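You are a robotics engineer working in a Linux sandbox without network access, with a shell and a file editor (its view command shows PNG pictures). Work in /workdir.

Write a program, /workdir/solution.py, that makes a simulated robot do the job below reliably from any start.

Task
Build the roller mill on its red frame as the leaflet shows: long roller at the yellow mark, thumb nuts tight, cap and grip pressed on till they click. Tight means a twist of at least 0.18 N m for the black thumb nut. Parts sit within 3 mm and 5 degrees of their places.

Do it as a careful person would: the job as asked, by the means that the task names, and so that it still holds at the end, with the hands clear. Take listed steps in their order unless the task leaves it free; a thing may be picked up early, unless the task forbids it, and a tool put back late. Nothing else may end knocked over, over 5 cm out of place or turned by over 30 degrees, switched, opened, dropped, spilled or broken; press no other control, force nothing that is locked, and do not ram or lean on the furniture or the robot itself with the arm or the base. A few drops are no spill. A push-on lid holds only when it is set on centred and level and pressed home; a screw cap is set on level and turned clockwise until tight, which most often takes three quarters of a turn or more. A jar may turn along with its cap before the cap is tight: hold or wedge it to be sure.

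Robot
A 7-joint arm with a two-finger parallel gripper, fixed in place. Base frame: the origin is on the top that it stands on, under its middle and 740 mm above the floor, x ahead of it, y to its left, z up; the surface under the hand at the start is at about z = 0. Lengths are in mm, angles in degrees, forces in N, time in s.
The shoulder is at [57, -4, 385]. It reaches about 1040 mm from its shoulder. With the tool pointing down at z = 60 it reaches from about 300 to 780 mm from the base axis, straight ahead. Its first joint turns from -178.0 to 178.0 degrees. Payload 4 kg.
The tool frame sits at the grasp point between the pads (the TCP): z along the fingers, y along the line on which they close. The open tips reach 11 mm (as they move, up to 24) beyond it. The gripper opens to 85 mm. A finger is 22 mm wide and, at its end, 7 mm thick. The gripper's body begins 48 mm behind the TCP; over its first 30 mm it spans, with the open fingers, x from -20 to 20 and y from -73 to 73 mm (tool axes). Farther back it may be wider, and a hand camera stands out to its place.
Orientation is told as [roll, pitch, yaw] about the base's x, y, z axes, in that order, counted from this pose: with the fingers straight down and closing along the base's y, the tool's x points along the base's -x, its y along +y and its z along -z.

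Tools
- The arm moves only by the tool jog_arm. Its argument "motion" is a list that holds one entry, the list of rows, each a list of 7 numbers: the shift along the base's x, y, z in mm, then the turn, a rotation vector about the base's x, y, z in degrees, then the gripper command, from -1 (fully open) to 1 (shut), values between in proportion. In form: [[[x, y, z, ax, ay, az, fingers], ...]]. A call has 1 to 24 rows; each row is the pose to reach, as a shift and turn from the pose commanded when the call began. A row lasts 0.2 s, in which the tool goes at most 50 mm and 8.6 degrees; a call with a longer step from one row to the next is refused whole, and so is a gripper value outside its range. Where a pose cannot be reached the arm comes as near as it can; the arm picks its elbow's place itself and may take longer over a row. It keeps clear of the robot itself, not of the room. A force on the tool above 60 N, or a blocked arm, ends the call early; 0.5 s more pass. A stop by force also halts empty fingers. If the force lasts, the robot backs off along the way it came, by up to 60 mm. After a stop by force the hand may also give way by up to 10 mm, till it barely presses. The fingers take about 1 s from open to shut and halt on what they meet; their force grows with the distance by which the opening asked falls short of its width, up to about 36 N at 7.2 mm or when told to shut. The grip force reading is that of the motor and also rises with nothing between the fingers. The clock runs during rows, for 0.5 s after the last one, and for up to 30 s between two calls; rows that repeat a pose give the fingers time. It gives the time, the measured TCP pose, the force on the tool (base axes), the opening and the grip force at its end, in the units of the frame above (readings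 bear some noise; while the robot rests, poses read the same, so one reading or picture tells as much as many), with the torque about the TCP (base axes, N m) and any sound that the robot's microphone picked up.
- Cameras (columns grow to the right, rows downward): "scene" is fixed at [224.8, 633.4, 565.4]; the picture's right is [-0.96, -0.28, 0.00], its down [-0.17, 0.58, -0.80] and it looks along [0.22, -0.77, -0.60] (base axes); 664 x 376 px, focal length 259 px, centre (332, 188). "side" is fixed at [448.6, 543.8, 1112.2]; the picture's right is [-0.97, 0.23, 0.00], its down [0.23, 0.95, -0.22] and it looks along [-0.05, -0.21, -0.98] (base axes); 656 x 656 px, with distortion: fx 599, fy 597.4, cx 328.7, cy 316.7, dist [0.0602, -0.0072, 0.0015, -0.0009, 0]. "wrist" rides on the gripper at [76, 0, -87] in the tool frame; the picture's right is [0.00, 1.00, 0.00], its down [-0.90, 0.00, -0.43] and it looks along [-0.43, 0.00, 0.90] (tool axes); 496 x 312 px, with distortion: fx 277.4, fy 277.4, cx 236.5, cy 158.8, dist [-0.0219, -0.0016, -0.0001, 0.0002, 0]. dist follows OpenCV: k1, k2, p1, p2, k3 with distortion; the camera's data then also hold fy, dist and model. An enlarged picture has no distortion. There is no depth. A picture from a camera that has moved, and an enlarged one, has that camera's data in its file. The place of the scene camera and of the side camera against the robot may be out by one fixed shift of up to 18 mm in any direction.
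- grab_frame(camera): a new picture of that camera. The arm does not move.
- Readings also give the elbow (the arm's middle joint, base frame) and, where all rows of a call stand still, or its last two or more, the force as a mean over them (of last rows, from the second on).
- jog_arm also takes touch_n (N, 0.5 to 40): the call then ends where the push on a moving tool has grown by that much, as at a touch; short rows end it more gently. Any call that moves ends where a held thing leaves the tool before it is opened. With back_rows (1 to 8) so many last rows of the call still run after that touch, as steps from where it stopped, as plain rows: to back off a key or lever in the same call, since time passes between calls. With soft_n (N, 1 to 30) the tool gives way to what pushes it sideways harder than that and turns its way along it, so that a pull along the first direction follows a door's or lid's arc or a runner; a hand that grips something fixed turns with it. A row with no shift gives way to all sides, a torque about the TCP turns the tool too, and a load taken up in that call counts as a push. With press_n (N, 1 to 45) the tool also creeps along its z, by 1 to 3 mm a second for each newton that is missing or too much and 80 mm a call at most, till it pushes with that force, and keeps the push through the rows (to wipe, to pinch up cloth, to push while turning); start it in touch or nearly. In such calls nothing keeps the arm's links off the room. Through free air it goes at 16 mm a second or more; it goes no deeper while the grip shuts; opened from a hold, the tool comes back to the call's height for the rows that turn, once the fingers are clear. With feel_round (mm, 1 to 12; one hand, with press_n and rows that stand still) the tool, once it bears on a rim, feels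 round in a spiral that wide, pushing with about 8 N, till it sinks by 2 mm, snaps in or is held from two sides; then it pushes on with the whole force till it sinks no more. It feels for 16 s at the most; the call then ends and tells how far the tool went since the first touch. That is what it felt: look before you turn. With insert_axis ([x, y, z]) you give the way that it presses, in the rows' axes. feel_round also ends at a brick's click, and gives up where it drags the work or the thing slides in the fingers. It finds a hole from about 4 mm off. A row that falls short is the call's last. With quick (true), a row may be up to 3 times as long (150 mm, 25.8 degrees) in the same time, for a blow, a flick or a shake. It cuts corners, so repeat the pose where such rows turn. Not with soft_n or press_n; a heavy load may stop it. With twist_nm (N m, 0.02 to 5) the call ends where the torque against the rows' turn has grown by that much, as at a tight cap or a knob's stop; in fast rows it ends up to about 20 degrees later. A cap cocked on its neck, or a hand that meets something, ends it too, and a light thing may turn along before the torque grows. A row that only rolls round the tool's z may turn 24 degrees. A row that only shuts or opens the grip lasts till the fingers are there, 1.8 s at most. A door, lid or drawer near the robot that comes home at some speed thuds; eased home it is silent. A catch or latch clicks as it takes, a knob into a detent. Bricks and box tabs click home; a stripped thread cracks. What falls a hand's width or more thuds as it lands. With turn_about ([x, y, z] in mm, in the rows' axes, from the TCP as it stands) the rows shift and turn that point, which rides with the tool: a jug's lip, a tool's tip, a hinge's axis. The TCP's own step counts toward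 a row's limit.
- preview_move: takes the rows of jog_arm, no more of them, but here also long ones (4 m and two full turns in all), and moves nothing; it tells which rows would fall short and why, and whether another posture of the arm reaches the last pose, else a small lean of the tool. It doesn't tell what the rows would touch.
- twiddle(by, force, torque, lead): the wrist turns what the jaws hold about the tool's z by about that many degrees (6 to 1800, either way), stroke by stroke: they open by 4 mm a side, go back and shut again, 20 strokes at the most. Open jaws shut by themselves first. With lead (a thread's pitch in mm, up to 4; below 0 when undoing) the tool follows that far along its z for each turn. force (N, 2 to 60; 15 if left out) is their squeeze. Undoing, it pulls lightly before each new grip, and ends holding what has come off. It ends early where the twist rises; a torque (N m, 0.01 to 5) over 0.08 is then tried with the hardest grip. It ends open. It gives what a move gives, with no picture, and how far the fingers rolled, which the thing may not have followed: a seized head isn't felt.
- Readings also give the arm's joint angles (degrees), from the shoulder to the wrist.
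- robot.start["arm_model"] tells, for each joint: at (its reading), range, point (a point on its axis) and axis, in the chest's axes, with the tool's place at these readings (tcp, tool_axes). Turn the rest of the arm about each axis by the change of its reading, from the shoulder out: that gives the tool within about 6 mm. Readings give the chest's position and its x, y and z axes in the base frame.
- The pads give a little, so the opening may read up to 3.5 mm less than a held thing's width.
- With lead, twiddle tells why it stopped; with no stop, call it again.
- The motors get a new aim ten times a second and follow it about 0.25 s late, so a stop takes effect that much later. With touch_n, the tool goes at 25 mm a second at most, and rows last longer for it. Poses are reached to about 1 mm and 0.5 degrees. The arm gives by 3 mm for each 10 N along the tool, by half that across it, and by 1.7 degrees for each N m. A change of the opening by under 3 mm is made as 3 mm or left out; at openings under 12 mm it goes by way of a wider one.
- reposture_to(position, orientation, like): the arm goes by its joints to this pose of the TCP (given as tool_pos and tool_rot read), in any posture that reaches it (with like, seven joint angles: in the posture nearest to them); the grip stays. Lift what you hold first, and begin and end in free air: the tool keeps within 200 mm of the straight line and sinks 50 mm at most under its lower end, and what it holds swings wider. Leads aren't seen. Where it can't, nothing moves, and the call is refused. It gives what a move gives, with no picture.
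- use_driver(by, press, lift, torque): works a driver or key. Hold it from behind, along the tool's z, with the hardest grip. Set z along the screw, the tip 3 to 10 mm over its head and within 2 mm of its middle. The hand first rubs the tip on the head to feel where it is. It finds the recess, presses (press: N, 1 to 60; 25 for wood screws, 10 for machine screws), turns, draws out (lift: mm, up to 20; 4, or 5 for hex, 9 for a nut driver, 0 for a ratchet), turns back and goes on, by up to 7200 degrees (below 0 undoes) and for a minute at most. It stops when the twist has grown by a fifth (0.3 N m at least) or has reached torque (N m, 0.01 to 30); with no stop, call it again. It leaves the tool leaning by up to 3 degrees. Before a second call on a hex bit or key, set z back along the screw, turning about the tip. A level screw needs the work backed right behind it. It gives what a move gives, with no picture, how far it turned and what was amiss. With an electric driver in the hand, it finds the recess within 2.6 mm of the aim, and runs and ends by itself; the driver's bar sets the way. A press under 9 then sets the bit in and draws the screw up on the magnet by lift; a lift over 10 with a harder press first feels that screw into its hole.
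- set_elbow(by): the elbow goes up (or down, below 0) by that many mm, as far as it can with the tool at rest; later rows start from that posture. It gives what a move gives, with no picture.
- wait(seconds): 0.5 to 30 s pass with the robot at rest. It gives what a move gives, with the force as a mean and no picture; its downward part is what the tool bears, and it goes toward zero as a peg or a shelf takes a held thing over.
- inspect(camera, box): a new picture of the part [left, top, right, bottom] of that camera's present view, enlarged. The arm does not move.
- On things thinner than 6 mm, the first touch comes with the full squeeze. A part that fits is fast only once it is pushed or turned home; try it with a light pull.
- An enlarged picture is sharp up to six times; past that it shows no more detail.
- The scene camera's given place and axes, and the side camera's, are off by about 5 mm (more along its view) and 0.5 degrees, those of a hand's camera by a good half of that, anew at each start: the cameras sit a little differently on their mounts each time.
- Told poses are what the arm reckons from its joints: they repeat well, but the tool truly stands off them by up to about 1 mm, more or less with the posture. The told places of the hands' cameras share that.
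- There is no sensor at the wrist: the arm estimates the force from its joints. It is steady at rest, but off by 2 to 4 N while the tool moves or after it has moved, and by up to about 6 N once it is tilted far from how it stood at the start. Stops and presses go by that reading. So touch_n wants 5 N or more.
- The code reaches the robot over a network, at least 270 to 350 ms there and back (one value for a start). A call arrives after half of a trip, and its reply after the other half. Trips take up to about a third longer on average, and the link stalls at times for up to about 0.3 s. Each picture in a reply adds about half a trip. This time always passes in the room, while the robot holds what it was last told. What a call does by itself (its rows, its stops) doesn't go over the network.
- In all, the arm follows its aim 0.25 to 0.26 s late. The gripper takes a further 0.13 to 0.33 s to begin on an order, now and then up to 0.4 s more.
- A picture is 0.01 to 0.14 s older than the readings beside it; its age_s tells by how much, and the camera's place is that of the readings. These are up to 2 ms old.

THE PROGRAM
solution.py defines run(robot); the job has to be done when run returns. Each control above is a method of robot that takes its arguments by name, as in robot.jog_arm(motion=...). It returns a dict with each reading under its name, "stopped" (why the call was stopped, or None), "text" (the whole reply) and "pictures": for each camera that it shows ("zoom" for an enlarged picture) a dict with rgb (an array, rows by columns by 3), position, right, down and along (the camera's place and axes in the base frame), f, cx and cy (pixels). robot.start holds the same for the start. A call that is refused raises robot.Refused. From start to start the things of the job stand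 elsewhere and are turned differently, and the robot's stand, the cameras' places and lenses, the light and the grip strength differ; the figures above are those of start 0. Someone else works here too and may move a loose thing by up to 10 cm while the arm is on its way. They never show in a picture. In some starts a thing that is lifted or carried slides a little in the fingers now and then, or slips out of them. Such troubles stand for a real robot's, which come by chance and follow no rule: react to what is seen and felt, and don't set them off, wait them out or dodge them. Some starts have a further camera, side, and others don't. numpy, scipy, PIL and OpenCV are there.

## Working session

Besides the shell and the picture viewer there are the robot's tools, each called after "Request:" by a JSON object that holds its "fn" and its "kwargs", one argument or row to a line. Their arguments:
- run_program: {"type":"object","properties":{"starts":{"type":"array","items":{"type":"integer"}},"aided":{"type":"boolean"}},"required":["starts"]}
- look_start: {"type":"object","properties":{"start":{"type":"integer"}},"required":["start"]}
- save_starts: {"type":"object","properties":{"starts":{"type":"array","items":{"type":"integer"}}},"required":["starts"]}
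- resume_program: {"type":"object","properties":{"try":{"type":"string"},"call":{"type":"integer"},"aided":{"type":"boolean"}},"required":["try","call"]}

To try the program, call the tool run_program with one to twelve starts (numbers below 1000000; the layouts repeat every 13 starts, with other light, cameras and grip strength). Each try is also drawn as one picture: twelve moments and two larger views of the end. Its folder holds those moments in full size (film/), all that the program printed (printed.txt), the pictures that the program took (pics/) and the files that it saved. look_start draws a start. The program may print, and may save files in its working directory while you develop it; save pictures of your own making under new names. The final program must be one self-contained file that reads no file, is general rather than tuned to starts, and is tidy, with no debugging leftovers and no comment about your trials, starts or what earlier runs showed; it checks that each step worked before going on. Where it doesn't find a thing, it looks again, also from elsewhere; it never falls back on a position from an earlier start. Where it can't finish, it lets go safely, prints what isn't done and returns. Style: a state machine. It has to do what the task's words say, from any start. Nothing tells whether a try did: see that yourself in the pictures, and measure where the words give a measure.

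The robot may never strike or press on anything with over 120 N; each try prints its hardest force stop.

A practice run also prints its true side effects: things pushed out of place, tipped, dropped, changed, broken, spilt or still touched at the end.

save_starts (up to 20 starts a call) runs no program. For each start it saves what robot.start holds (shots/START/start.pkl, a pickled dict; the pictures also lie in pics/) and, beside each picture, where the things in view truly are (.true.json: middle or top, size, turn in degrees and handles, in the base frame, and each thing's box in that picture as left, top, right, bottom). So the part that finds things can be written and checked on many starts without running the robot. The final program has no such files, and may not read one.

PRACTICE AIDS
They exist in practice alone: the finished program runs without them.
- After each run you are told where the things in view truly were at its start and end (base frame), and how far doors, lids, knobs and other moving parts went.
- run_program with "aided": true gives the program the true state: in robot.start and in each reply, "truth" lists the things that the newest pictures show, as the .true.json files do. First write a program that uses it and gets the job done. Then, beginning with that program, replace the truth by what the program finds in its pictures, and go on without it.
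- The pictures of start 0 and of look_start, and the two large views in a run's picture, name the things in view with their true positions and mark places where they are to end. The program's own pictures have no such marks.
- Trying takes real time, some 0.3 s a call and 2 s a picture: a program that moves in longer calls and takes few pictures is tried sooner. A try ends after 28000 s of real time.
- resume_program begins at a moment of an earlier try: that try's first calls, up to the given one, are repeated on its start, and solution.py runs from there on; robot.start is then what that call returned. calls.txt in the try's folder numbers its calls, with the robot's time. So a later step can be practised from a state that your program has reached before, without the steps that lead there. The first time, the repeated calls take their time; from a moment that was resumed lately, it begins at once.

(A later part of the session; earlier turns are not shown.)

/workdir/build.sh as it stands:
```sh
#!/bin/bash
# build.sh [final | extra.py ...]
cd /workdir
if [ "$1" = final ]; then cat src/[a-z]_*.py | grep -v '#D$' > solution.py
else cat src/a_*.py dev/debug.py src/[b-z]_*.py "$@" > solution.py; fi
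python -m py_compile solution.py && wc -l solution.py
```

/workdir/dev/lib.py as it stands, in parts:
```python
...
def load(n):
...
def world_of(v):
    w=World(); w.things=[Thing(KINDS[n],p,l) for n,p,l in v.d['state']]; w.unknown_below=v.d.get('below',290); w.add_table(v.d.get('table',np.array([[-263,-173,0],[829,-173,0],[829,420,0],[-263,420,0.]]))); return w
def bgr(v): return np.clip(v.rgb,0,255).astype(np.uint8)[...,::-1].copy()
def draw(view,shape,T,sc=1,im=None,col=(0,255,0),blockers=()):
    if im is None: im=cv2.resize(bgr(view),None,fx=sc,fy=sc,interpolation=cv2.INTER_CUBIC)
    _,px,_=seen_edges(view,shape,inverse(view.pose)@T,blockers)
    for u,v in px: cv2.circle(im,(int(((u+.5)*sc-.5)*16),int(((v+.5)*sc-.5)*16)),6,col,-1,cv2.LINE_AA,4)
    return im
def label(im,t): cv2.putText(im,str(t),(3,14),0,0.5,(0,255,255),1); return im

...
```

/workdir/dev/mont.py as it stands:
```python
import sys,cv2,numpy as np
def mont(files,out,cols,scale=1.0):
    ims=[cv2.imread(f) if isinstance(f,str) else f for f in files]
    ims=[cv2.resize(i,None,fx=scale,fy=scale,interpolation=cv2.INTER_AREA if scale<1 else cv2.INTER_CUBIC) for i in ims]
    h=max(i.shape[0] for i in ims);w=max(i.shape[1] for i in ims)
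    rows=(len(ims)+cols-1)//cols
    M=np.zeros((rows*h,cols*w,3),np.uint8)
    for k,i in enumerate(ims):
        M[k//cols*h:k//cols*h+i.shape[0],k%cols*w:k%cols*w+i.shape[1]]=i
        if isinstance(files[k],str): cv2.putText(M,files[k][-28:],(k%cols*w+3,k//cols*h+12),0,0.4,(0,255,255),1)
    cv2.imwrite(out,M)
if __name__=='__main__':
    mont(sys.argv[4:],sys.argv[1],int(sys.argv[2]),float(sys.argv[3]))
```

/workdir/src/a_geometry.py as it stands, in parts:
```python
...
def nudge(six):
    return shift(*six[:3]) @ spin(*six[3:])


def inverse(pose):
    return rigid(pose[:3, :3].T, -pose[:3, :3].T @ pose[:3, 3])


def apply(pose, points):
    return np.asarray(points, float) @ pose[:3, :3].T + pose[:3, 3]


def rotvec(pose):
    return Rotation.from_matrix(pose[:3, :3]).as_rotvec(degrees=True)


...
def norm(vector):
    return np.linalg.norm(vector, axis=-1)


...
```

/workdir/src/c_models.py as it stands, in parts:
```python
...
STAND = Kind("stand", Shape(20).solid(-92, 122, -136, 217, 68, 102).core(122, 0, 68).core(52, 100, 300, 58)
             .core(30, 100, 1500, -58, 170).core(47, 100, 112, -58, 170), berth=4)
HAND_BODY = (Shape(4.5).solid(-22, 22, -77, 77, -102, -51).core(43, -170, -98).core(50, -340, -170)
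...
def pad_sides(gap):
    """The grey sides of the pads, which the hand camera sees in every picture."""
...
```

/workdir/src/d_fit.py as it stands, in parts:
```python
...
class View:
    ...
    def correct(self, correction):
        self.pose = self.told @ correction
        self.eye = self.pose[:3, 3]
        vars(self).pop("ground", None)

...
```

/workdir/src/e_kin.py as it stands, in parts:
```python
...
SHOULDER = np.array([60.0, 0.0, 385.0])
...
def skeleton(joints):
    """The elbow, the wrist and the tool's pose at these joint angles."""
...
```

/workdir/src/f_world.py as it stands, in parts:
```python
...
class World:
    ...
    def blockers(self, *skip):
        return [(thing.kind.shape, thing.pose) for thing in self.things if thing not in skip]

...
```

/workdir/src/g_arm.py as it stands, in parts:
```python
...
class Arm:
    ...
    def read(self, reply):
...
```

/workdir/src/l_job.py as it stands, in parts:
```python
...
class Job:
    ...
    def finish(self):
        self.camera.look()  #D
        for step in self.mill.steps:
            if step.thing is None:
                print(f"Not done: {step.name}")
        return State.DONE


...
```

```bash
cd /workdir; grep -E "STOP|blocked|passed its limit" runs/016_start8/log.txt | grep read | cut -c1-260; python - <<'E'
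import pickle,numpy as np
for s in (0,1,3,5,8):
    d=pickle.load(open(f'shots/{s}/start.pkl','rb')); print(s,{k:np.round(v['position']).tolist() for k,v in d['pictures'].items()})
E
```

```text
[13]    read 65.9 [-266.7  361.2  449.1] F [ 7.9 -3.3  2.4] gap 85.4 the arm was blocked (hand on something outside); the commanded pose is now the measured one stops so far: 1 | stopped: the arm was blocked (hand on something outside); the commanded pose is n
[43]    read 217.4 [-262.8  394.9  253.1] F [ 2.6 -1.2 -1.2] gap 86.2 the force on the tool passed its limit at 76 N (the readings are from after the stop); the commanded pose is now the measured one stops so far: 2, the hardest at 76 N | stopped: the force on
[43] P [ 91.  47. -60.  96.  26.  46.  -9.] d [116. 163. 266.] 213 ok STOP the force on the tool passed its limit at 76 N (the readings are from after the stop); the commanded pose is now the measured one 
[64]    read 314.1 [-272.2  453.   491. ] F [ 0.7 -0.4 -4.5] gap 83.5 the force on the tool passed its limit at 76 N (the readings are from after the stop); the commanded pose is now the measured one stops so far: 3, the hardest at 76 N | stopped: the force on
[64] P [ 77.  24. -60.  87. -26.  46. -46.] d [153. 104. 219.] 163 ok STOP the force on the tool passed its limit at 76 N (the readings are from after the stop); the commanded pose is now the measured one 
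[66]    read 324.4 [-258.3  437.3  427.4] F [ 1.  -0.9 -1.5] gap 84.2 the force on the tool passed its limit at 74 N (the readings are from after the stop); the commanded pose is now the measured one stops so far: 4, the hardest at 76 N | stopped: the force on
[66] P [ 89.  55. -90.  64.  18.  77. -31.] d [121. 208. 329.] 276 ok STOP the force on the tool passed its limit at 74 N (the readings are from after the stop); the commanded pose is now the measured one 
0 {'scene': [225.0, 633.0, 565.0], 'wrist': [364.0, 91.0, 490.0], 'side': [449.0, 544.0, 1112.0]}
1 {'scene': [399.0, 493.0, 718.0], 'wrist': [411.0, 154.0, 400.0], 'side': [665.0, 482.0, 1030.0]}
3 {'scene': [55.0, 489.0, 722.0], 'wrist': [465.0, -42.0, 466.0], 'side': [559.0, 574.0, 1075.0]}
5 {'scene': [400.0, 484.0, 564.0], 'wrist': [354.0, 161.0, 461.0], 'side': [757.0, 62.0, 1074.0]}
8 {'scene': [48.0, 634.0, 724.0], 'wrist': [472.0, -28.0, 486.0], 'side': [956.0, 638.0, 838.0]}
```

View /workdir/runs/016_start8/film.png

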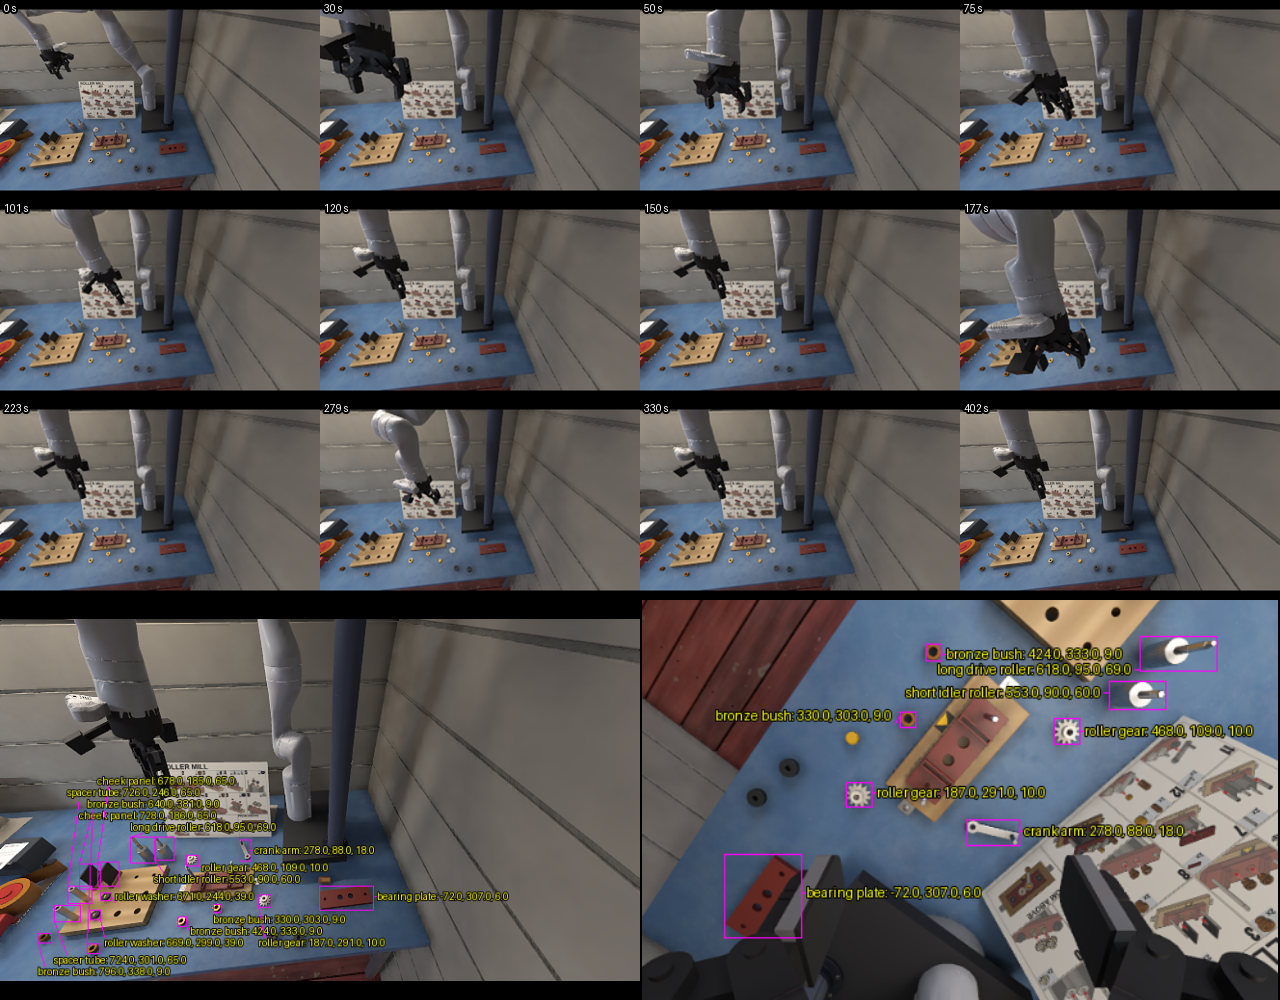

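```bash
cd /workdir; export OMP_NUM_THREADS=1; python - <<'E'
exec(open('dev/lib.py').read())
ims=[]
for s in range(13):
    d=pickle.load(open(f'shots/{s}/start.pkl','rb'))
    if 'side' in d['pictures']:
        p=d['pictures']['side']; print(s,np.round(p['position']),np.round(p['along'],2),np.round(d['pictures']['scene']['position']))
        if abs(p['along'][2])<0.8: ims.append(label(np.ascontiguousarray(p['rgb'][...,::-1]),s))
mont(ims[:6],'view/a.png',3,0.65)
E
```

```text
0 [ 449.  544. 1112.] [-0.05 -0.21 -0.98] [225. 633. 565.]
1 [ 665.  482. 1030.] [-0.16 -0.17 -0.97] [399. 493. 718.]
2 [ 374.  180. 1120.] [ 0.09  0.12 -0.99] [397. 636. 563.]
3 [ 559.  574. 1075.] [-0.12 -0.18 -0.98] [ 55. 489. 722.]
4 [ 205.  611. 1063.] [ 0.24 -0.22 -0.95] [396. 636. 563.]
5 [ 757.   62. 1074.] [-0.19 -0.08 -0.98] [400. 484. 564.]
6 [ 449.  452. 1081.] [ 0.01 -0.12 -0.99] [396. 634. 564.]
7 [1064.  777.  762.] [-0.58 -0.45 -0.68] [ 61. 644. 721.]
8 [956. 638. 838.] [-0.51 -0.38 -0.77] [ 48. 634. 724.]
9 [ 582.  685. 1383.] [-0.11 -0.34 -0.93] [228. 488. 722.]
10 [ 429.  250. 1125.] [-0.01  0.1  -1.  ] [393. 490. 721.]
11 [ 581.  532. 1089.] [-0.1  -0.17 -0.98] [ 58. 492. 560.]
12 [ 568.  611. 1041.] [-0.12 -0.24 -0.96] [403. 635. 723.]
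```

View /workdir/view/a.png

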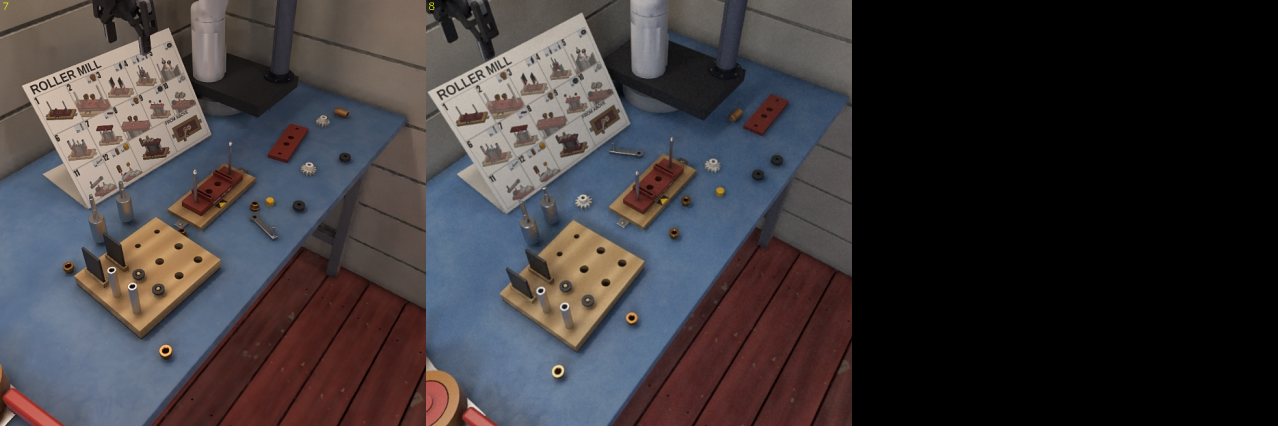

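```bash
cd /workdir; export OMP_NUM_THREADS=1; cat > dev/p3.py <<'E'
exec(open('dev/lib.py').read())
import re
D=[]
for l in open('runs/016_start8/log.txt'):
    m=re.search(r'P \[([^\]]*)\] d \[[^\]]*\] \d+ (\w+) (\w+)',l)
    if m: D.append((np.array(m[1].split(),float),m[3]=='refused'))
D.append((np.array([78.13,14.61,-30,102.84,8.02,64.66,-50.77]),True))
home=np.array([40.,0,0,100,0,70,0])
def pts(q):
    e,w,t=skeleton(q); return np.vstack([np.linspace(a,b,25) for a,b in ((SHOULDER,e),(e,w),(w,apply(t,(0,0,-100))))])
def seg(P,a,b):
    t=np.clip((P-a)@(b-a)/((b-a)@(b-a)),0,1); return norm(P-a-t[:,None]*(b-a)).min()
cam=np.array([48,634,724.])
PP=[np.vstack([pts(x) for x in np.linspace((home+q)/2,q,8)]) for q,_ in D]; y=np.array([r for _,r in D])
res=[]
for h,dz,back in product(range(600,1100,20),range(-40,160,20),(0,50)):
    a=np.array([-58,170,h]); b=cam+(0,back,dz); d=np.array([seg(P,a,b) for P in PP])
    best=min((np.sum((d<t)!=y),t) for t in range(50,200,2)); res.append((best[0],h,dz,back,best[1],round(d[y].max()),round(d[~y].min())))
for r in sorted(res,key=lambda r:(r[0],r[5]-r[6]))[:14]: print(r)
E
python dev/p3.py
```

```text
(np.int64(7), 860, 140, 50, 154, 153, 116)
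(np.int64(7), 840, 140, 0, 144, 144, 102)
(np.int64(7), 840, 140, 50, 144, 144, 102)
(np.int64(7), 860, 140, 0, 154, 153, 111)
(np.int64(7), 820, 140, 50, 136, 137, 86)
(np.int64(7), 820, 120, 50, 138, 137, 82)
(np.int64(8), 880, 140, 50, 162, 165, 121)
(np.int64(8), 840, 120, 50, 144, 144, 98)
(np.int64(8), 860, 120, 50, 154, 153, 106)
(np.int64(8), 840, 120, 0, 144, 144, 96)
(np.int64(8), 880, 140, 0, 162, 164, 116)
(np.int64(8), 820, 140, 0, 136, 137, 86)
(np.int64(8), 840, 100, 50, 144, 144, 93)
(np.int64(8), 860, 120, 0, 154, 153, 100)
```

```bash
cd /workdir; export OMP_NUM_THREADS=1; cat >> dev/p3.py <<'E'
print('--')
for name,PP in (('end',[pts(q) for q,_ in D]),('path',PP)):
  res=[]
  for x,yy,z in product(range(-200,120,20),range(100,520,20),range(500,1000,20)):
    d=np.array([norm(P-(x,yy,z)).min() for P in PP]); o=np.argsort(d); ys=y[o]
    err=np.cumsum(~ys)+(ys.sum()-np.cumsum(ys)); k=np.argmin(err); res.append((err[k],x,yy,z,round(d[o][k])))
  print(name,sorted(res)[:8])
for q,r in sorted(D,key=lambda d:d[1]):
    e,w,t=skeleton(q); print(int(r),e.round().astype(int),w.round().astype(int),t[:3,3].round().astype(int),end=' | ' )
E
python dev/p3.py | tail -n +15 | sed 's/np.int64//g; s/  */ /g'
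```

```text
--
end [((2), 0, 160, 840, 103), ((2), 20, 160, 820, 78), ((2), 20, 160, 840, 89), ((3), -40, 160, 840, 128), ((3), -40, 180, 900, 166), ((3), -40, 180, 920, 182), ((3), -40, 180, 980, 235), ((3), -40, 200, 980, 235)]
path [((2), 20, 160, 820, 78), ((3), -40, 180, 900, 166), ((3), -40, 180, 920, 182), ((3), -40, 180, 980, 235), ((3), -40, 200, 980, 235), ((3), -20, 160, 820, 103), ((3), -20, 180, 900, 156), ((3), -20, 180, 920, 172)]
0 [ 70 184 763] [ 86 498 774] [192 598 501] | 0 [ 46 276 703] [180 545 611] [370 432 394] | 0 [ 60 327 650] [ 60 616 527] [154 746 262] | 0 [ 60 -59 802] [ 60 252 753] [ 92 447 515] | 0 [114 253 717] [-188 338 742] [-379 226 527] | 0 [ 60 -7 806] [185 231 643] [ 70 165 364] | 0 [ 62 -59 802] [ 52 235 689] [237 266 443] | 0 [ 80 281 698] [238 398 452] [220 154 263] | 0 [ 18 342 626] [-243 515 601] [-236 407 312] | 0 [ 81 234 734] [-49 506 644] [-186 634 397] | 0 [ 63 -44 803] [ 45 210 988] [160 362 745] | 0 [ 48 177 766] [177 464 750] [188 447 442] | 0 [ 55 308 672] [-218 386 535] [-335 345 252] | 0 [ 79 -31 804] [ 64 263 693] [226 291 431] | 0 [ 83 258 717] [109 564 651] [277 491 401] | 0 [ 45 71 799] [132 286 587] [211 123 336] | 0 [ 46 276 703] [-115 417 472] [-221 214 264] | 0 [ 60 7 806] [189 203 596] [ 46 248 325] | 0 [ 99 167 769] [-133 374 721] [-382 379 537] | 0 [ 66 345 626] [-215 462 705] [-405 333 499] | 0 [ 63 37 804] [ 84 273 598] [192 292 309] | 0 [ 60 198 757] [217 441 634] [275 456 330] | 0 [200 263 683] [-96 309 585] [-275 226 347] | 0 [ 60 253 721] [ 60 531 573] [-46 585 288] | 1 [ 59 44 803] [ 54 333 926] [115 487 664] | 1 [ 49 150 778] [ 31 416 611] [-80 271 361] | 1 [ 44 56 802] [122 349 716] [ 69 427 421] | 1 [ 47 184 763] [ 29 447 592] [-79 403 305] | 1 [ 74 164 772] [-55 448 734] [-55 530 435] | 1 [ 86 76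 798] [ 38 377 876] [ 35 587 649] | 1 [ 70 137 783] [201 263 527] [106 271 232] | 1 [125 113 785] [-26 388 784] [-237 308 572] | 1 [ 34 53 802] [ 55 366 797] [124 536 547] | 1 [ 53 65 801] [ 21 375 757] [174 414 491] | 1 [ 50 116 789] [ 23 425 839] [ 21 441 530] | 1 [ 76 -25 805] [ 63 287 764] [116 286 459] | 1 [105 158 772] [-95 398 803] [-30 428 502] | 1 [ 29 66 799] [ 65 326 626] [202 195 381] | 1 [ 45 86 797] [154 372 724] [ 86 357 422] | 1 [ 52 87 797] [170 366 881] [300 537 657] | 1 [ 56 36 804] [ 17 348 821] [ 57 449 531] | 1 [ 56 -58 802] [ 78 255 813] [-75 385 577] | 1 [ 56 102 793] [204 364 701] [371 341 442] | 1 [ 38 46 803] [ 56 357 846] [ 84 424 545] | 1 [ 57 158 775] [191 320 541] [151 139 293] | 1 [ 56 109 791] [ 49 319 558] [155 248 276] | 1 [ 82 104 792] [-19 370 658] [-19 370 348] | 
```

```bash
cd /workdir; sed -i 's/.core(30, 100, 1500, -58, 170).core(47, 100, 112, -58, 170), berth=4)/.core(30, 100, 1500, -58, 170).core(47, 100, 112, -58, 170).core(48, 810, 1500, -5, 165), berth=4)/' src/c_models.py
python - <<'E'
p='/workdir/src/l_job.py'; s=open(p).read()
s=s.replace('''        for step in self.mill.steps:
            if step.thing is None:
                print(f"Not done: {step.name}")
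''','''        undone = [step.name for step in self.mill.steps if step.thing is None]
        print("Not done: " + ", ".join(undone) if undone else "The mill is built.")
''')
open(p,'w').write(s)
E
./build.sh
```

```text
1811 solution.py
```

Request:
{"fn": "run_program", "kwargs": {
  "starts": [8]
}}

```text
start 8: the program ran to its end; ended at 289 s after 157 calls; force stops 0; side effects: mm cheek a is still touched; picture: runs/017_start8/film.png
truly, at the start (base frame, mm): bronze bush middle [330.0, 303.0, 9.0], turned -8.0 degrees; bronze bush middle [424.0, 333.0, 9.0], turned -113.0 degrees; long drive roller middle [618.0, 95.0, 69.0], turned -173.0 degrees; roller washer middle [669.0, 299.0, 39.0], turned -178.0 degrees; spacer tube middle [724.0, 301.0, 65.0], turned -178.0 degrees; cheek panel middle [728.0, 186.0, 65.0], turned -178.0 degrees; roller gear middle [468.0, 109.0, 10.0], turned 57.0 degrees; bronze bush middle [796.0, 338.0, 9.0], turned 12.0 degrees; bronze bush middle [640.0, 381.0, 9.0], turned 89.0 degrees; short idler roller middle [553.0, 90.0, 60.0], turned 94.0 degrees; roller washer middle [671.0, 244.0, 39.0], turned -178.0 degrees; spacer tube middle [726.0, 246.0, 65.0], turned -178.0 degrees; cheek panel middle [678.0, 185.0, 65.0], turned -178.0 degrees; roller gear middle [187.0, 291.0, 10.0], turned 146.0 degrees; bearing plate middle [-72.0, 307.0, 6.0], turned 1.0 degrees; crank arm middle [278.0, 88.0, 18.0], turned -64.0 degrees
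truly, at the end (base frame, mm): bronze bush middle [357.0, 220.0, 29.0], turned -37.0 degrees; bronze bush middle [323.0, 220.0, 29.0], turned -171.0 degrees; long drive roller middle [618.0, 95.0, 69.0], turned -173.0 degrees; roller washer middle [669.0, 299.0, 39.0], turned -178.0 degrees; spacer tube middle [724.0, 301.0, 65.0], turned -178.0 degrees; cheek panel middle [296.0, 219.0, 79.0], turned -180.0 degrees; roller gear middle [468.0, 109.0, 10.0], turned 57.0 degrees; bronze bush middle [796.0, 338.0, 9.0], turned 12.0 degrees; bronze bush middle [640.0, 381.0, 9.0], turned 89.0 degrees; short idler roller middle [553.0, 90.0, 60.0], turned 94.0 degrees; roller washer middle [671.0, 244.0, 39.0], turned -178.0 degrees; spacer tube middle [726.0, 246.0, 65.0], turned -178.0 degrees; cheek panel middle [382.0, 220.0, 67.0], turned -180.0 degrees; roller gear middle [187.0, 291.0, 10.0], turned 146.0 degrees; bearing plate middle [-72.0, 307.0, 6.0], turned 1.0 degrees; crank arm middle [278.0, 88.0, 18.0], turned -64.0 degrees
cheek panel at the other side: the hand was stopped on its way
Not done: cheek panel at the other side, long roller, short roller, washer on the long roller, washer on the short roller, spacer tube at the marked side, spacer tube at the other side, bearing plate, upper bush on the long roller, upper bush on the short roller, thumb nut at the marked side, thumb nut at the other side, gear on the long roller, gear on the short roller, crank, grip, cap
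```

```bash
cd /workdir; dev/lg 17_8 | head -90
```

```text
[0] STATE FIND_ROOM 
[23] STATE FIND_PARTS 
[53] STATE PLAN 
[54]   plan [332.2  302.01   9.02] tilt 0.0 lean 7.5 direct wary 6.0
[54] STATE TAKE bush at the marked side
[57]   refit 40 bush match 0.7 by [ 0.5   0.12 -0.  ] [ 0. -0.  0.]
[59]   load 42 bush match 0.26 by [-0.04  0.77 -0.02] [ 0.05 -0.06 -0.03] gap 21.8
[61]   load 43 bush match 0.73 by [ 0.24  0.76 -0.21] [ 0.13 -0.18 -0.07] gap 21.8
[61] STATE FIT bush at the marked side
[63]   load 44 bush match 0.66 by [ 0.52  0.53 -0.25] [ 0.02  0.06 -0.01] gap 21.8
[64]   frame 45 match 0.79 by [ 0.32 -0.35 -0.42] [ 0.    0.   -0.05] z -0.32
[64]   sight 46 frame match 0.81 by [0.   0.01 0.  ] [-0. -0. -0.]
[68]   lowered to [0.2  0.22 4.29] above 4.5 F [ 0.8 -1.3 -0.3]
[70] STATE CHECK bush at the marked side
[70]   check 48 bush at the marked side match 0.73 by [-0.07  0.41  1.31] [-0.03  0.16 -0.  ]
[70] STATE PLAN bush at the marked side
[70]   plan [426.44 331.8    9.  ] tilt 0.0 lean 0.0 direct wary 6.0
[70] STATE TAKE bush at the other side
[72]   refit 49 bush match 0.76 by [ 0.23 -0.01  0.01] [ 0.  0. -0.]
[75]   load 51 bush match 0.26 by [-0.03  0.84  0.08] [ 0.08  0.16 -0.  ] gap 21.8
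[76]   load 52 bush match 0.77 by [ 0.08  0.84 -0.37] [ 0.   -0.22 -0.  ] gap 21.8
[76] STATE FIT bush at the other side
[80]   load 53 bush match 0.69 by [1.58 0.06 0.05] [-0.04  0.36  0.  ] gap 21.8
[81]   frame 54 match 0.83 by [-0.25 -0.22  0.13] [ 0.  0. -0.] z -0.19
[81]   sight 55 frame match 0.72 by [ 0.07 -0.17  0.  ] [0. 0. 0.]
[85]   lowered to [-0.51 -0.19  1.22] above 1.0 F [-0.5  0.1  0.6]
[86] STATE CHECK bush at the other side
[87]   check 57 bush at the other side match 0.74 by [-0.6   0.12  1.21] [ 0.04 -0.06  0.  ]
[87] STATE PLAN bush at the other side
[87]   plan [680.42 182.37  66.1 ] tilt 0.0 lean 0.0 direct wary 6.0
[87] STATE TAKE cheek panel at the marked side
[90]   refit 58 cheek panel match 0.65 by [ 1.13  0.35 -0.01] [ 0.   -0.   -0.26]
[92]   load 60 cheek panel match 0.61 by [ 1.1   0.63 -0.14] [0.12 0.99 0.54] gap 49.9
[94]   load 61 cheek panel match 0.58 by [ 0.32  0.44 -0.1 ] [0.14 0.01 0.01] gap 49.9
[94] STATE FIT cheek panel at the marked side
[98]   load 62 cheek panel match 0.72 by [-2.26  0.51  0.46] [-0.41 -1.57 -0.32] gap 49.9
[98]   frame 63 match 0.78 by [0.18 0.43 0.09] [0.   0.   0.05] z -0.1
[99]   sight 64 frame match 0.76 by [-0.02  0.03  0.  ] [0. 0. 0.]
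[102]   lowered to [0.39 0.11 1.  ] above 0.0 F [-0.5 -1.9  2.1]
[104] STATE CHECK cheek panel at the marked side
[104]   check 66 cheek panel at the marked side match 0.86 by [-0.17  0.09 -0.52] [ 0.15  0.01 -0.19]
[104] STATE PLAN cheek panel at the marked side
[104]   plan [730.39 183.95  66.1 ] tilt 0.0 lean 0.0 direct wary 6.0
[104] STATE TAKE cheek panel at the other side
[107]   refit 67 cheek panel match 0.6 by [ 0.93  0.33 -0.  ] [ 0.    0.   -0.36]
[109]   load 69 cheek panel match 0.56 by [ 1.24  0.68 -0.24] [ 0.02  1.72 -0.42] gap 49.9
[111]   load 70 cheek panel match 0.62 by [0.13 0.18 0.06] [ 0.32 -0.61  0.25] gap 49.9
[111] STATE FIT cheek panel at the other side
[116]   load 71 cheek panel match 0.5 by [ 0.62 -0.15  0.11] [-0.1   0.29  0.51] gap 49.9
[116]   frame 72 match 0.78 by [-0.44 -0.51 -0.12] [ 0.   -0.   -0.04] z -0.22
[117]   sight 73 frame match 0.84 by [ 0.09 -0.09  0.  ] [0. 0. 0.]
[118] TROUBLE the hand was stopped on its way
[118] STATE RECOVER cheek panel at the other side
[118] STATE FINISH cheek panel at the other side
```

```bash
cd /workdir; export OMP_NUM_THREADS=1; tail -12 runs/017_start8/log.txt | cut -c1-200; grep -E "mounting|close" runs/017_start8/log.txt | cut -c1-220; cat > dev/ov2.py <<'E'
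# overlay of the state as it was just after the picture had been used (that of the next picture, moved with the hand for a load)
exec(open('dev/lib.py').read())
V=load(sys.argv[1]); idx=eval(sys.argv[2]); ims=[]; sc=float(sys.argv[4]) if len(sys.argv)>4 else 1
for i in idx:
    if i>=len(V): continue
    v=V[i]; n=V[min(i+1,len(V)-1)]; w=world_of(n)
    if n.d['load']:
        t=min(w.things,key=lambda t:norm((t.pose-n.d['hand']@n.d['hold']).ravel()))
        t.pose=v.d['hand']@n.d['hold']
    im=cv2.resize(bgr(v),None,fx=sc,fy=sc,interpolation=cv2.INTER_CUBIC if sc>1 else cv2.INTER_AREA)
    if len(sys.argv)<=5:
        for t in w.things:
            if t.kind is not STAND: draw(v,t.kind.shape,t.pose,sc,im,(0,255,0),w.blockers(t))
    ims.append(label(im,v.number))
mont(ims,'view/a.png',int(sys.argv[3]))
E
python dev/ov2.py 17_8 "[41,42,43,44,45,47,61,62,65]" 3 1
```

```text
[111]   travel 3 legs to [299.82 219.89 149.17] [ 42.19  30.11   0.   127.37  -0.85  23.67 -41.83] room 14.0
[112]    read 275.2 [731.5 184.6 250.8] F [-0.8 -1.5 -1.7] gap 49.9  
[113]    read 278.4 [548.9 270.9 269. ] F [ 0.6 -0.6 -0.8] gap 49.9  
[115]    read 281.5 [299.6 220.3 249.9] F [-1.9 -0.8  0.4] gap 49.9  
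[115]    read 283.6 [299.8 219.7 148.6] F [-1.1 -0.9 -1.6] gap 49.9  
[116]   load 71 cheek panel match 0.5 by [ 0.62 -0.15  0.11] [-0.1   0.29  0.51] gap 49.9
[116]   frame 72 match 0.78 by [-0.44 -0.51 -0.12] [ 0.   -0.   -0.04] z -0.22
[117]   sight 73 frame match 0.84 by [ 0.09 -0.09  0.  ] [0. 0. 0.]
[118]    read 288.5 [299.3 218.9 121.3] F [-0.7 -1.5 -1.2] gap 49.9 stopped in row 9: the force on the tool changed by as much as was asked; the commanded pose now lies on the row's line, as far along
[118] TROUBLE the hand was stopped on its way
[118] STATE RECOVER cheek panel at the other side
[118] STATE FINISH cheek panel at the other side
[6]   close [345.77 219.93  -5.72] -0.12 [0.7991523517637574, 0.7507017715302462]
[18] mounting [-1.59 -1.32 -5.72] [-0. -0. -0.] [342.   218.83  -7.24] [-0.   -0.   -0.06] [0.89 0.76 0.57 0.58 0.59 0.58] [-0.09  1.02  0.04 -0.19 -0.51 -0.11 -0.04 -0.78  0.1   0.3   0.27 -0.05]
[19] mounting [-0.92 -2.19 -5.53] [-0.45 -0.32  0.02] [342.04 218.89  -0.93] [ 0.   -0.01 -0.15] [0.88 0.75 0.68 0.67 0.69 0.68] [-0.11  0.18 -0.    0.06 -0.28 -0.04 -0.01 -0.13  0.07  0.06  0.23  0.01]
[19] mounting [-0.81 -2.24 -5.48] [-0.54 -0.36  0.11] [342.09 218.84   0.1 ] [ 0.01 -0.03 -0.21] [0.89 0.62 0.77 0.81 0.79 0.85] [-0.03  0.14  0.04  0.08 -0.29  0.01 -0.01 -0.19  0.05 -0.04  0.33 -0.09]
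[23]   close [643.71 236.25   1.45] 1.8 [0.9121135141158913, 0.6913974655205359]
```

View /workdir/view/a.png

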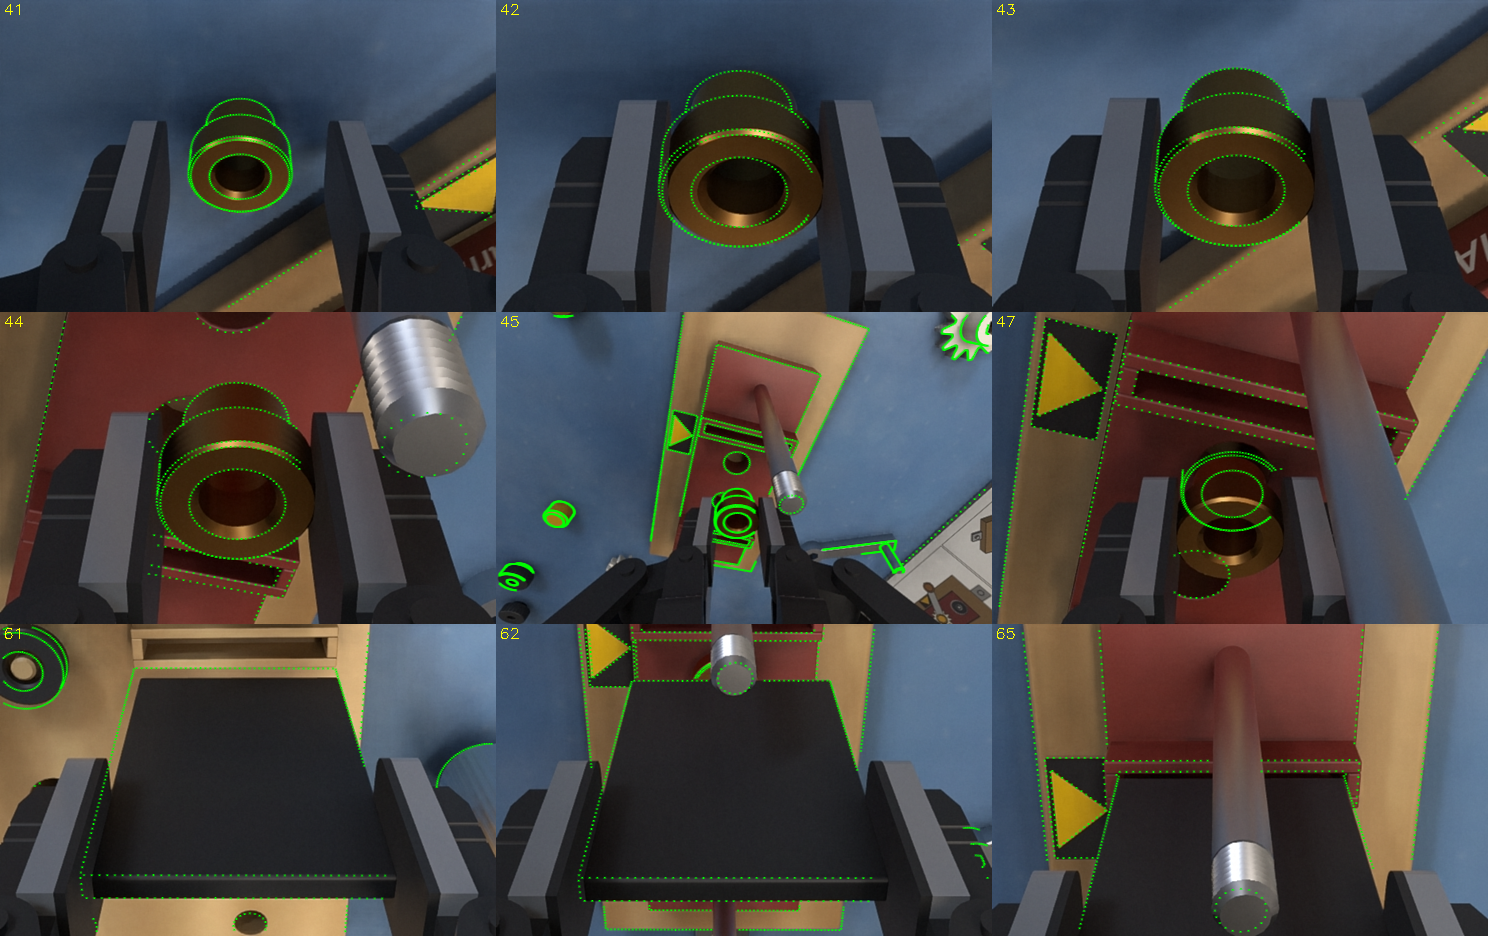

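```bash
cd /workdir; export OMP_NUM_THREADS=1; python - <<'E'
exec(open('dev/lib.py').read())
V=load('17_8')
import pickle
st=pickle.load(open('shots/8/start.pkl','rb'))
for i in [2,3,4,5,6,7,8,40,41,42,43,44,45,46,47,48,50,51,52,53,60,61,62]:
    v=V[i]; m=inverse(v.d['hand'])@v.told; print(i,m[:3,3].round(2),rotvec(m).round(2),v.d['gap'],v.focal,v.centre)
ims=[]
for i in (2,3,4,5,41,43):
    v=V[i]; v.correct(inverse(V[43].told)@V[43].pose); v.hand=[]
    ims.append(label(draw(v,pad_sides(v.d['gap']),v.d['hand']),i))
mont(ims,'view/a.png',3,1)
E
```

```text
2 [ 75.4    0.2  -86.92] [-20.08 -20.05  88.29] 66.3 268.7 [235.6 158. ]
3 [ 75.4    0.2  -86.92] [-20.08 -20.05  88.29] 66.3 449.0 [243.3  59.4]
4 [ 75.37   0.22 -87.13] [-20.01 -19.98  88.31] 24.6 268.7 [235.6 158. ]
5 [ 75.37   0.22 -87.13] [-20.01 -19.98  88.31] 24.6 485.7 [243.   62.5]
6 [ 76.15  -1.01 -86.77] [-20.   -19.99  88.36] 85.0 268.7 [235.6 158. ]
7 [ 76.15  -1.01 -86.77] [-20.   -19.99  88.36] 85.0 475.4 [248.4 206.9]
8 [ 77.2   -0.16 -86.77] [-19.92 -19.97  88.28] 85.0 268.7 [235.6 158. ]
40 [ 75.68   0.16 -86.67] [-20.08 -19.76  88.35] 35.1 812.5 [237.1 151.7]
41 [ 75.78   0.39 -86.43] [-20.08 -19.93  88.31] 35.1 615.1 [235.1  57.3]
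42 [ 75.85   0.61 -86.44] [-20.03 -19.95  88.41] 21.8 956.7 [230.    5.7]
43 [ 76.04   0.54 -86.57] [-20.03 -19.95  88.41] 21.8 965.0 [224.6   2.6]
44 [ 76.44   1.   -86.67] [-20.05 -19.92  88.41] 21.8 956.7 [218.    5.7]
45 [ 76.52   1.02 -86.78] [-20.04 -19.91  88.41] 21.8 268.7 [235.6 158. ]
46 [ 76.44   1.   -86.67] [-20.05 -19.91  88.41] 21.8 1215.4 [212.3 196.2]
47 [ 76.41   0.56 -86.82] [-20.03 -19.85  88.38] 21.8 661.4 [224.5  99.5]
48 [ 76.46   0.73 -86.27] [-20.09 -19.92  88.36] 32.0 790.1 [221.6 178.9]
50 [ 76.02   0.78 -87.  ] [-20.02 -19.9   88.36] 35.1 626.7 [237.1  55.7]
51 [ 75.87   0.64 -86.6 ] [-20.01 -19.89  88.36] 21.8 967.8 [228.2   2.1]
52 [ 75.88   0.64 -86.57] [-20.07 -19.98  88.36] 21.8 978.2 [224.3   2.1]
53 [ 77.21   0.79 -86.76] [-19.94 -19.93  88.34] 21.8 978.2 [217.3  -1.2]
60 [ 76.66   0.44 -86.53] [-20.01 -19.89  88.38] 49.9 734.5 [232.8  49.4]
61 [ 76.8    1.19 -86.2 ] [-20.01 -20.    88.35] 49.9 722.4 [227.8  53.7]
62 [ 76.59   0.77 -87.25] [-19.97 -19.87  88.39] 49.9 722.4 [223.7  56.4]
```

View /workdir/view/a.png

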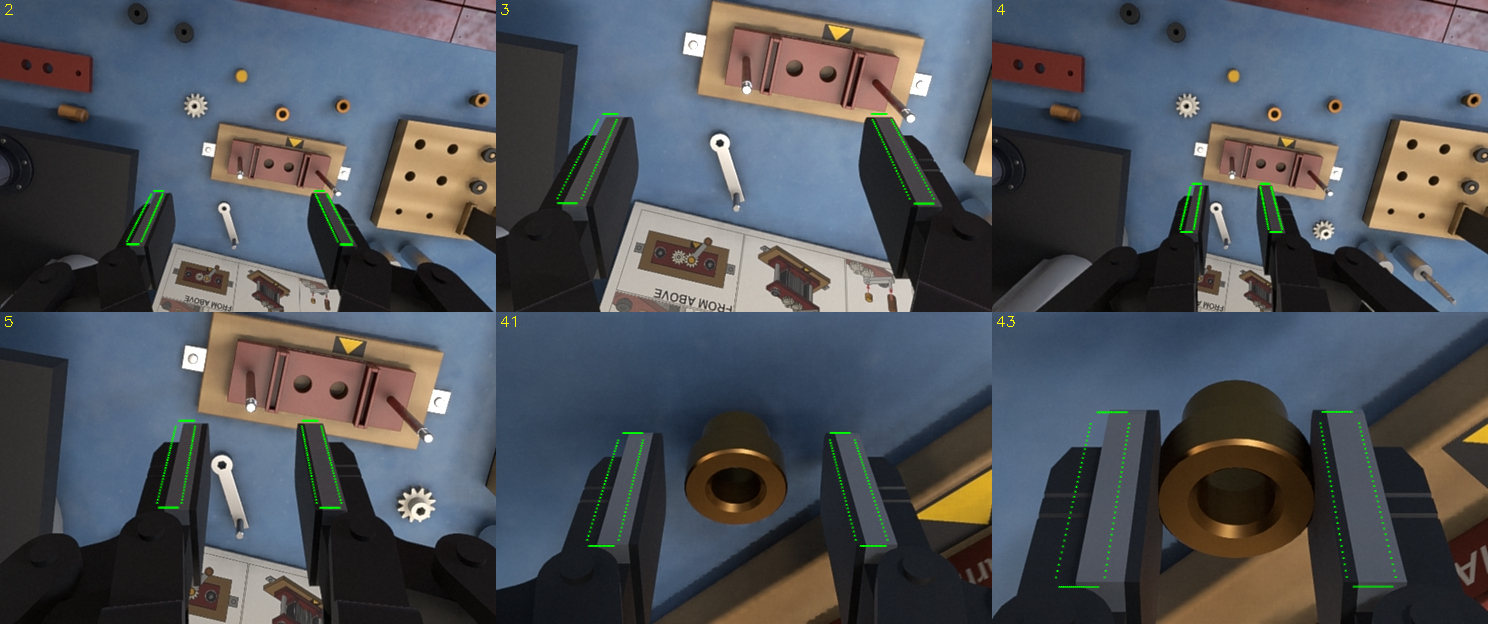

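```bash
cd /workdir; export OMP_NUM_THREADS=1; python - <<'E'
exec(open('dev/lib.py').read())
from scipy.optimize import least_squares
for run in ('17_8','14_0','14_3','14_6','14_10'):
    V=load(run); M0=inverse(V[0].d['hand'])@V[0].told
    def res(p):
        out=[]
        for v in V:
            E=inverse(nudge(p[:6])@v.d['hand']@M0@nudge(p[6:]))@v.told; out.append(np.r_[E[:3,3],rotvec(E)*3])
        return np.array(out)
    r=least_squares(lambda p:res(p).ravel(),np.zeros(12)); R=res(r.x)
    print(run,'base',r.x[:6].round(2),'mount',(M0@nudge(r.x[6:]))[:3,3].round(2),'rms',R.std(0).round(2),'max',abs(R).max(0).round(2))
E
grep read runs/017_start8/log.txt | sed -n 20,34p | cut -c1-120
```

```text
17_8 base [ 0.56 -1.03  0.03 -0.01 -0.01  0.02] mount [ 76.25   0.09 -86.62] rms [0.37 0.21 0.36 0.18 0.17 0.1 ] max [0.78 0.63 0.78 0.36 0.47 0.26]
14_0 base [-0.81 -1.62 -0.31 -0.06  0.01  0.02] mount [ 76.36   0.04 -87.3 ] rms [0.33 0.2  0.24 0.21 0.19 0.17] max [0.72 0.66 0.79 0.47 0.32 0.38]
14_3 base [-0.    1.09 -0.59  0.07 -0.04  0.06] mount [ 76.29   0.24 -86.62] rms [0.28 0.22 0.16 0.14 0.15 0.06] max [0.58 0.36 0.67 0.3  0.34 0.23]
14_6 base [ 1.63  0.16 -1.72  0.06 -0.04 -0.  ] mount [ 76.33   0.2  -87.86] rms [0.32 0.26 0.31 0.19 0.15 0.26] max [0.64 0.47 0.47 0.47 0.37 1.35]
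14_10 base [ 0.57  0.74  1.53 -0.    0.01 -0.01] mount [ 76.41  -0.17 -85.3 ] rms [0.25 0.16 0.16 0.11 0.15 0.12] max [0.76 0.36 0.34 0.39 0.37 0.31]
[56]    read 122.9 [141.5 407.1 212.2] F [-1.4 -0.7  0.5] gap 35.1  
[56]    read 125.5 [339.  307.8  81.3] F [-0.2 -1.  -0.3] gap 35.1  
[57]    read 127.4 [338.7 308.2  81.6] F [-0.3 -0.8 -0.3] gap 35.1  joints allow a turn about the tool's z of: [230.0, -
[58]    read 130.8 [334.2 303.5  33.4] F [-0.7 -0.1 -0.4] gap 35.1  joints allow a turn about the tool's z of: [230.0, -
[59]    read 133.8 [334.2 303.6  33.7] F [-0.8 -0.1 -0.1] gap 21.8  mean force: [-0.74, -0.12, -0.2] | joints allow a tu
[60]    read 136.7 [334.6 303.7  57.6] F [-0.3 -0.5 -1.6] gap 21.8  joints allow a turn about the tool's z of: [230.0, -
[62]    read 139.2 [334.7 303.9 130.3] F [-1.9 -0.5 -1.7] gap 21.8  
[62]    read 141.0 [361.2 220.6 130.6] F [-1.1 -0.5 -1.9] gap 21.8  
[63]    read 142.3 [359.9 221.   99.8] F [-0.9 -0.1  0.5] gap 21.8  
[65]    read 146.9 [360.3 221.   65.7] F [-0.5 -1.3 -1.2] gap 21.8  joints allow a turn about the tool's z of: [220.0, -
[66]    read 148.0 [360.2 220.3  66.1] F [-0.1 -0.1 -0.6] gap 21.8  joints allow a turn about the tool's z of: [220.0, -
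[66]    read 149.1 [360.1 220.4  65.8] F [-1.4 -1.1 -1.3] gap 21.8  joints allow a turn about the tool's z of: [220.0, -
[67]    read 150.2 [359.9 220.8  66.5] F [-1.3 -0.6 -1. ] gap 21.8  joints allow a turn about the tool's z of: [220.0, -
[68]    read 153.2 [360.3 220.8  56.8] F [ 0.8 -1.3 -0.3] gap 21.8  joints allow a turn about the tool's z of: [220.0, -
[69]    read 155.3 [360.3 220.8  56.7] F [ 0.2 -1.2 -0.1] gap 32.0  mean force: [0.23, -1.2, -0.13] | joints allow a tur
```

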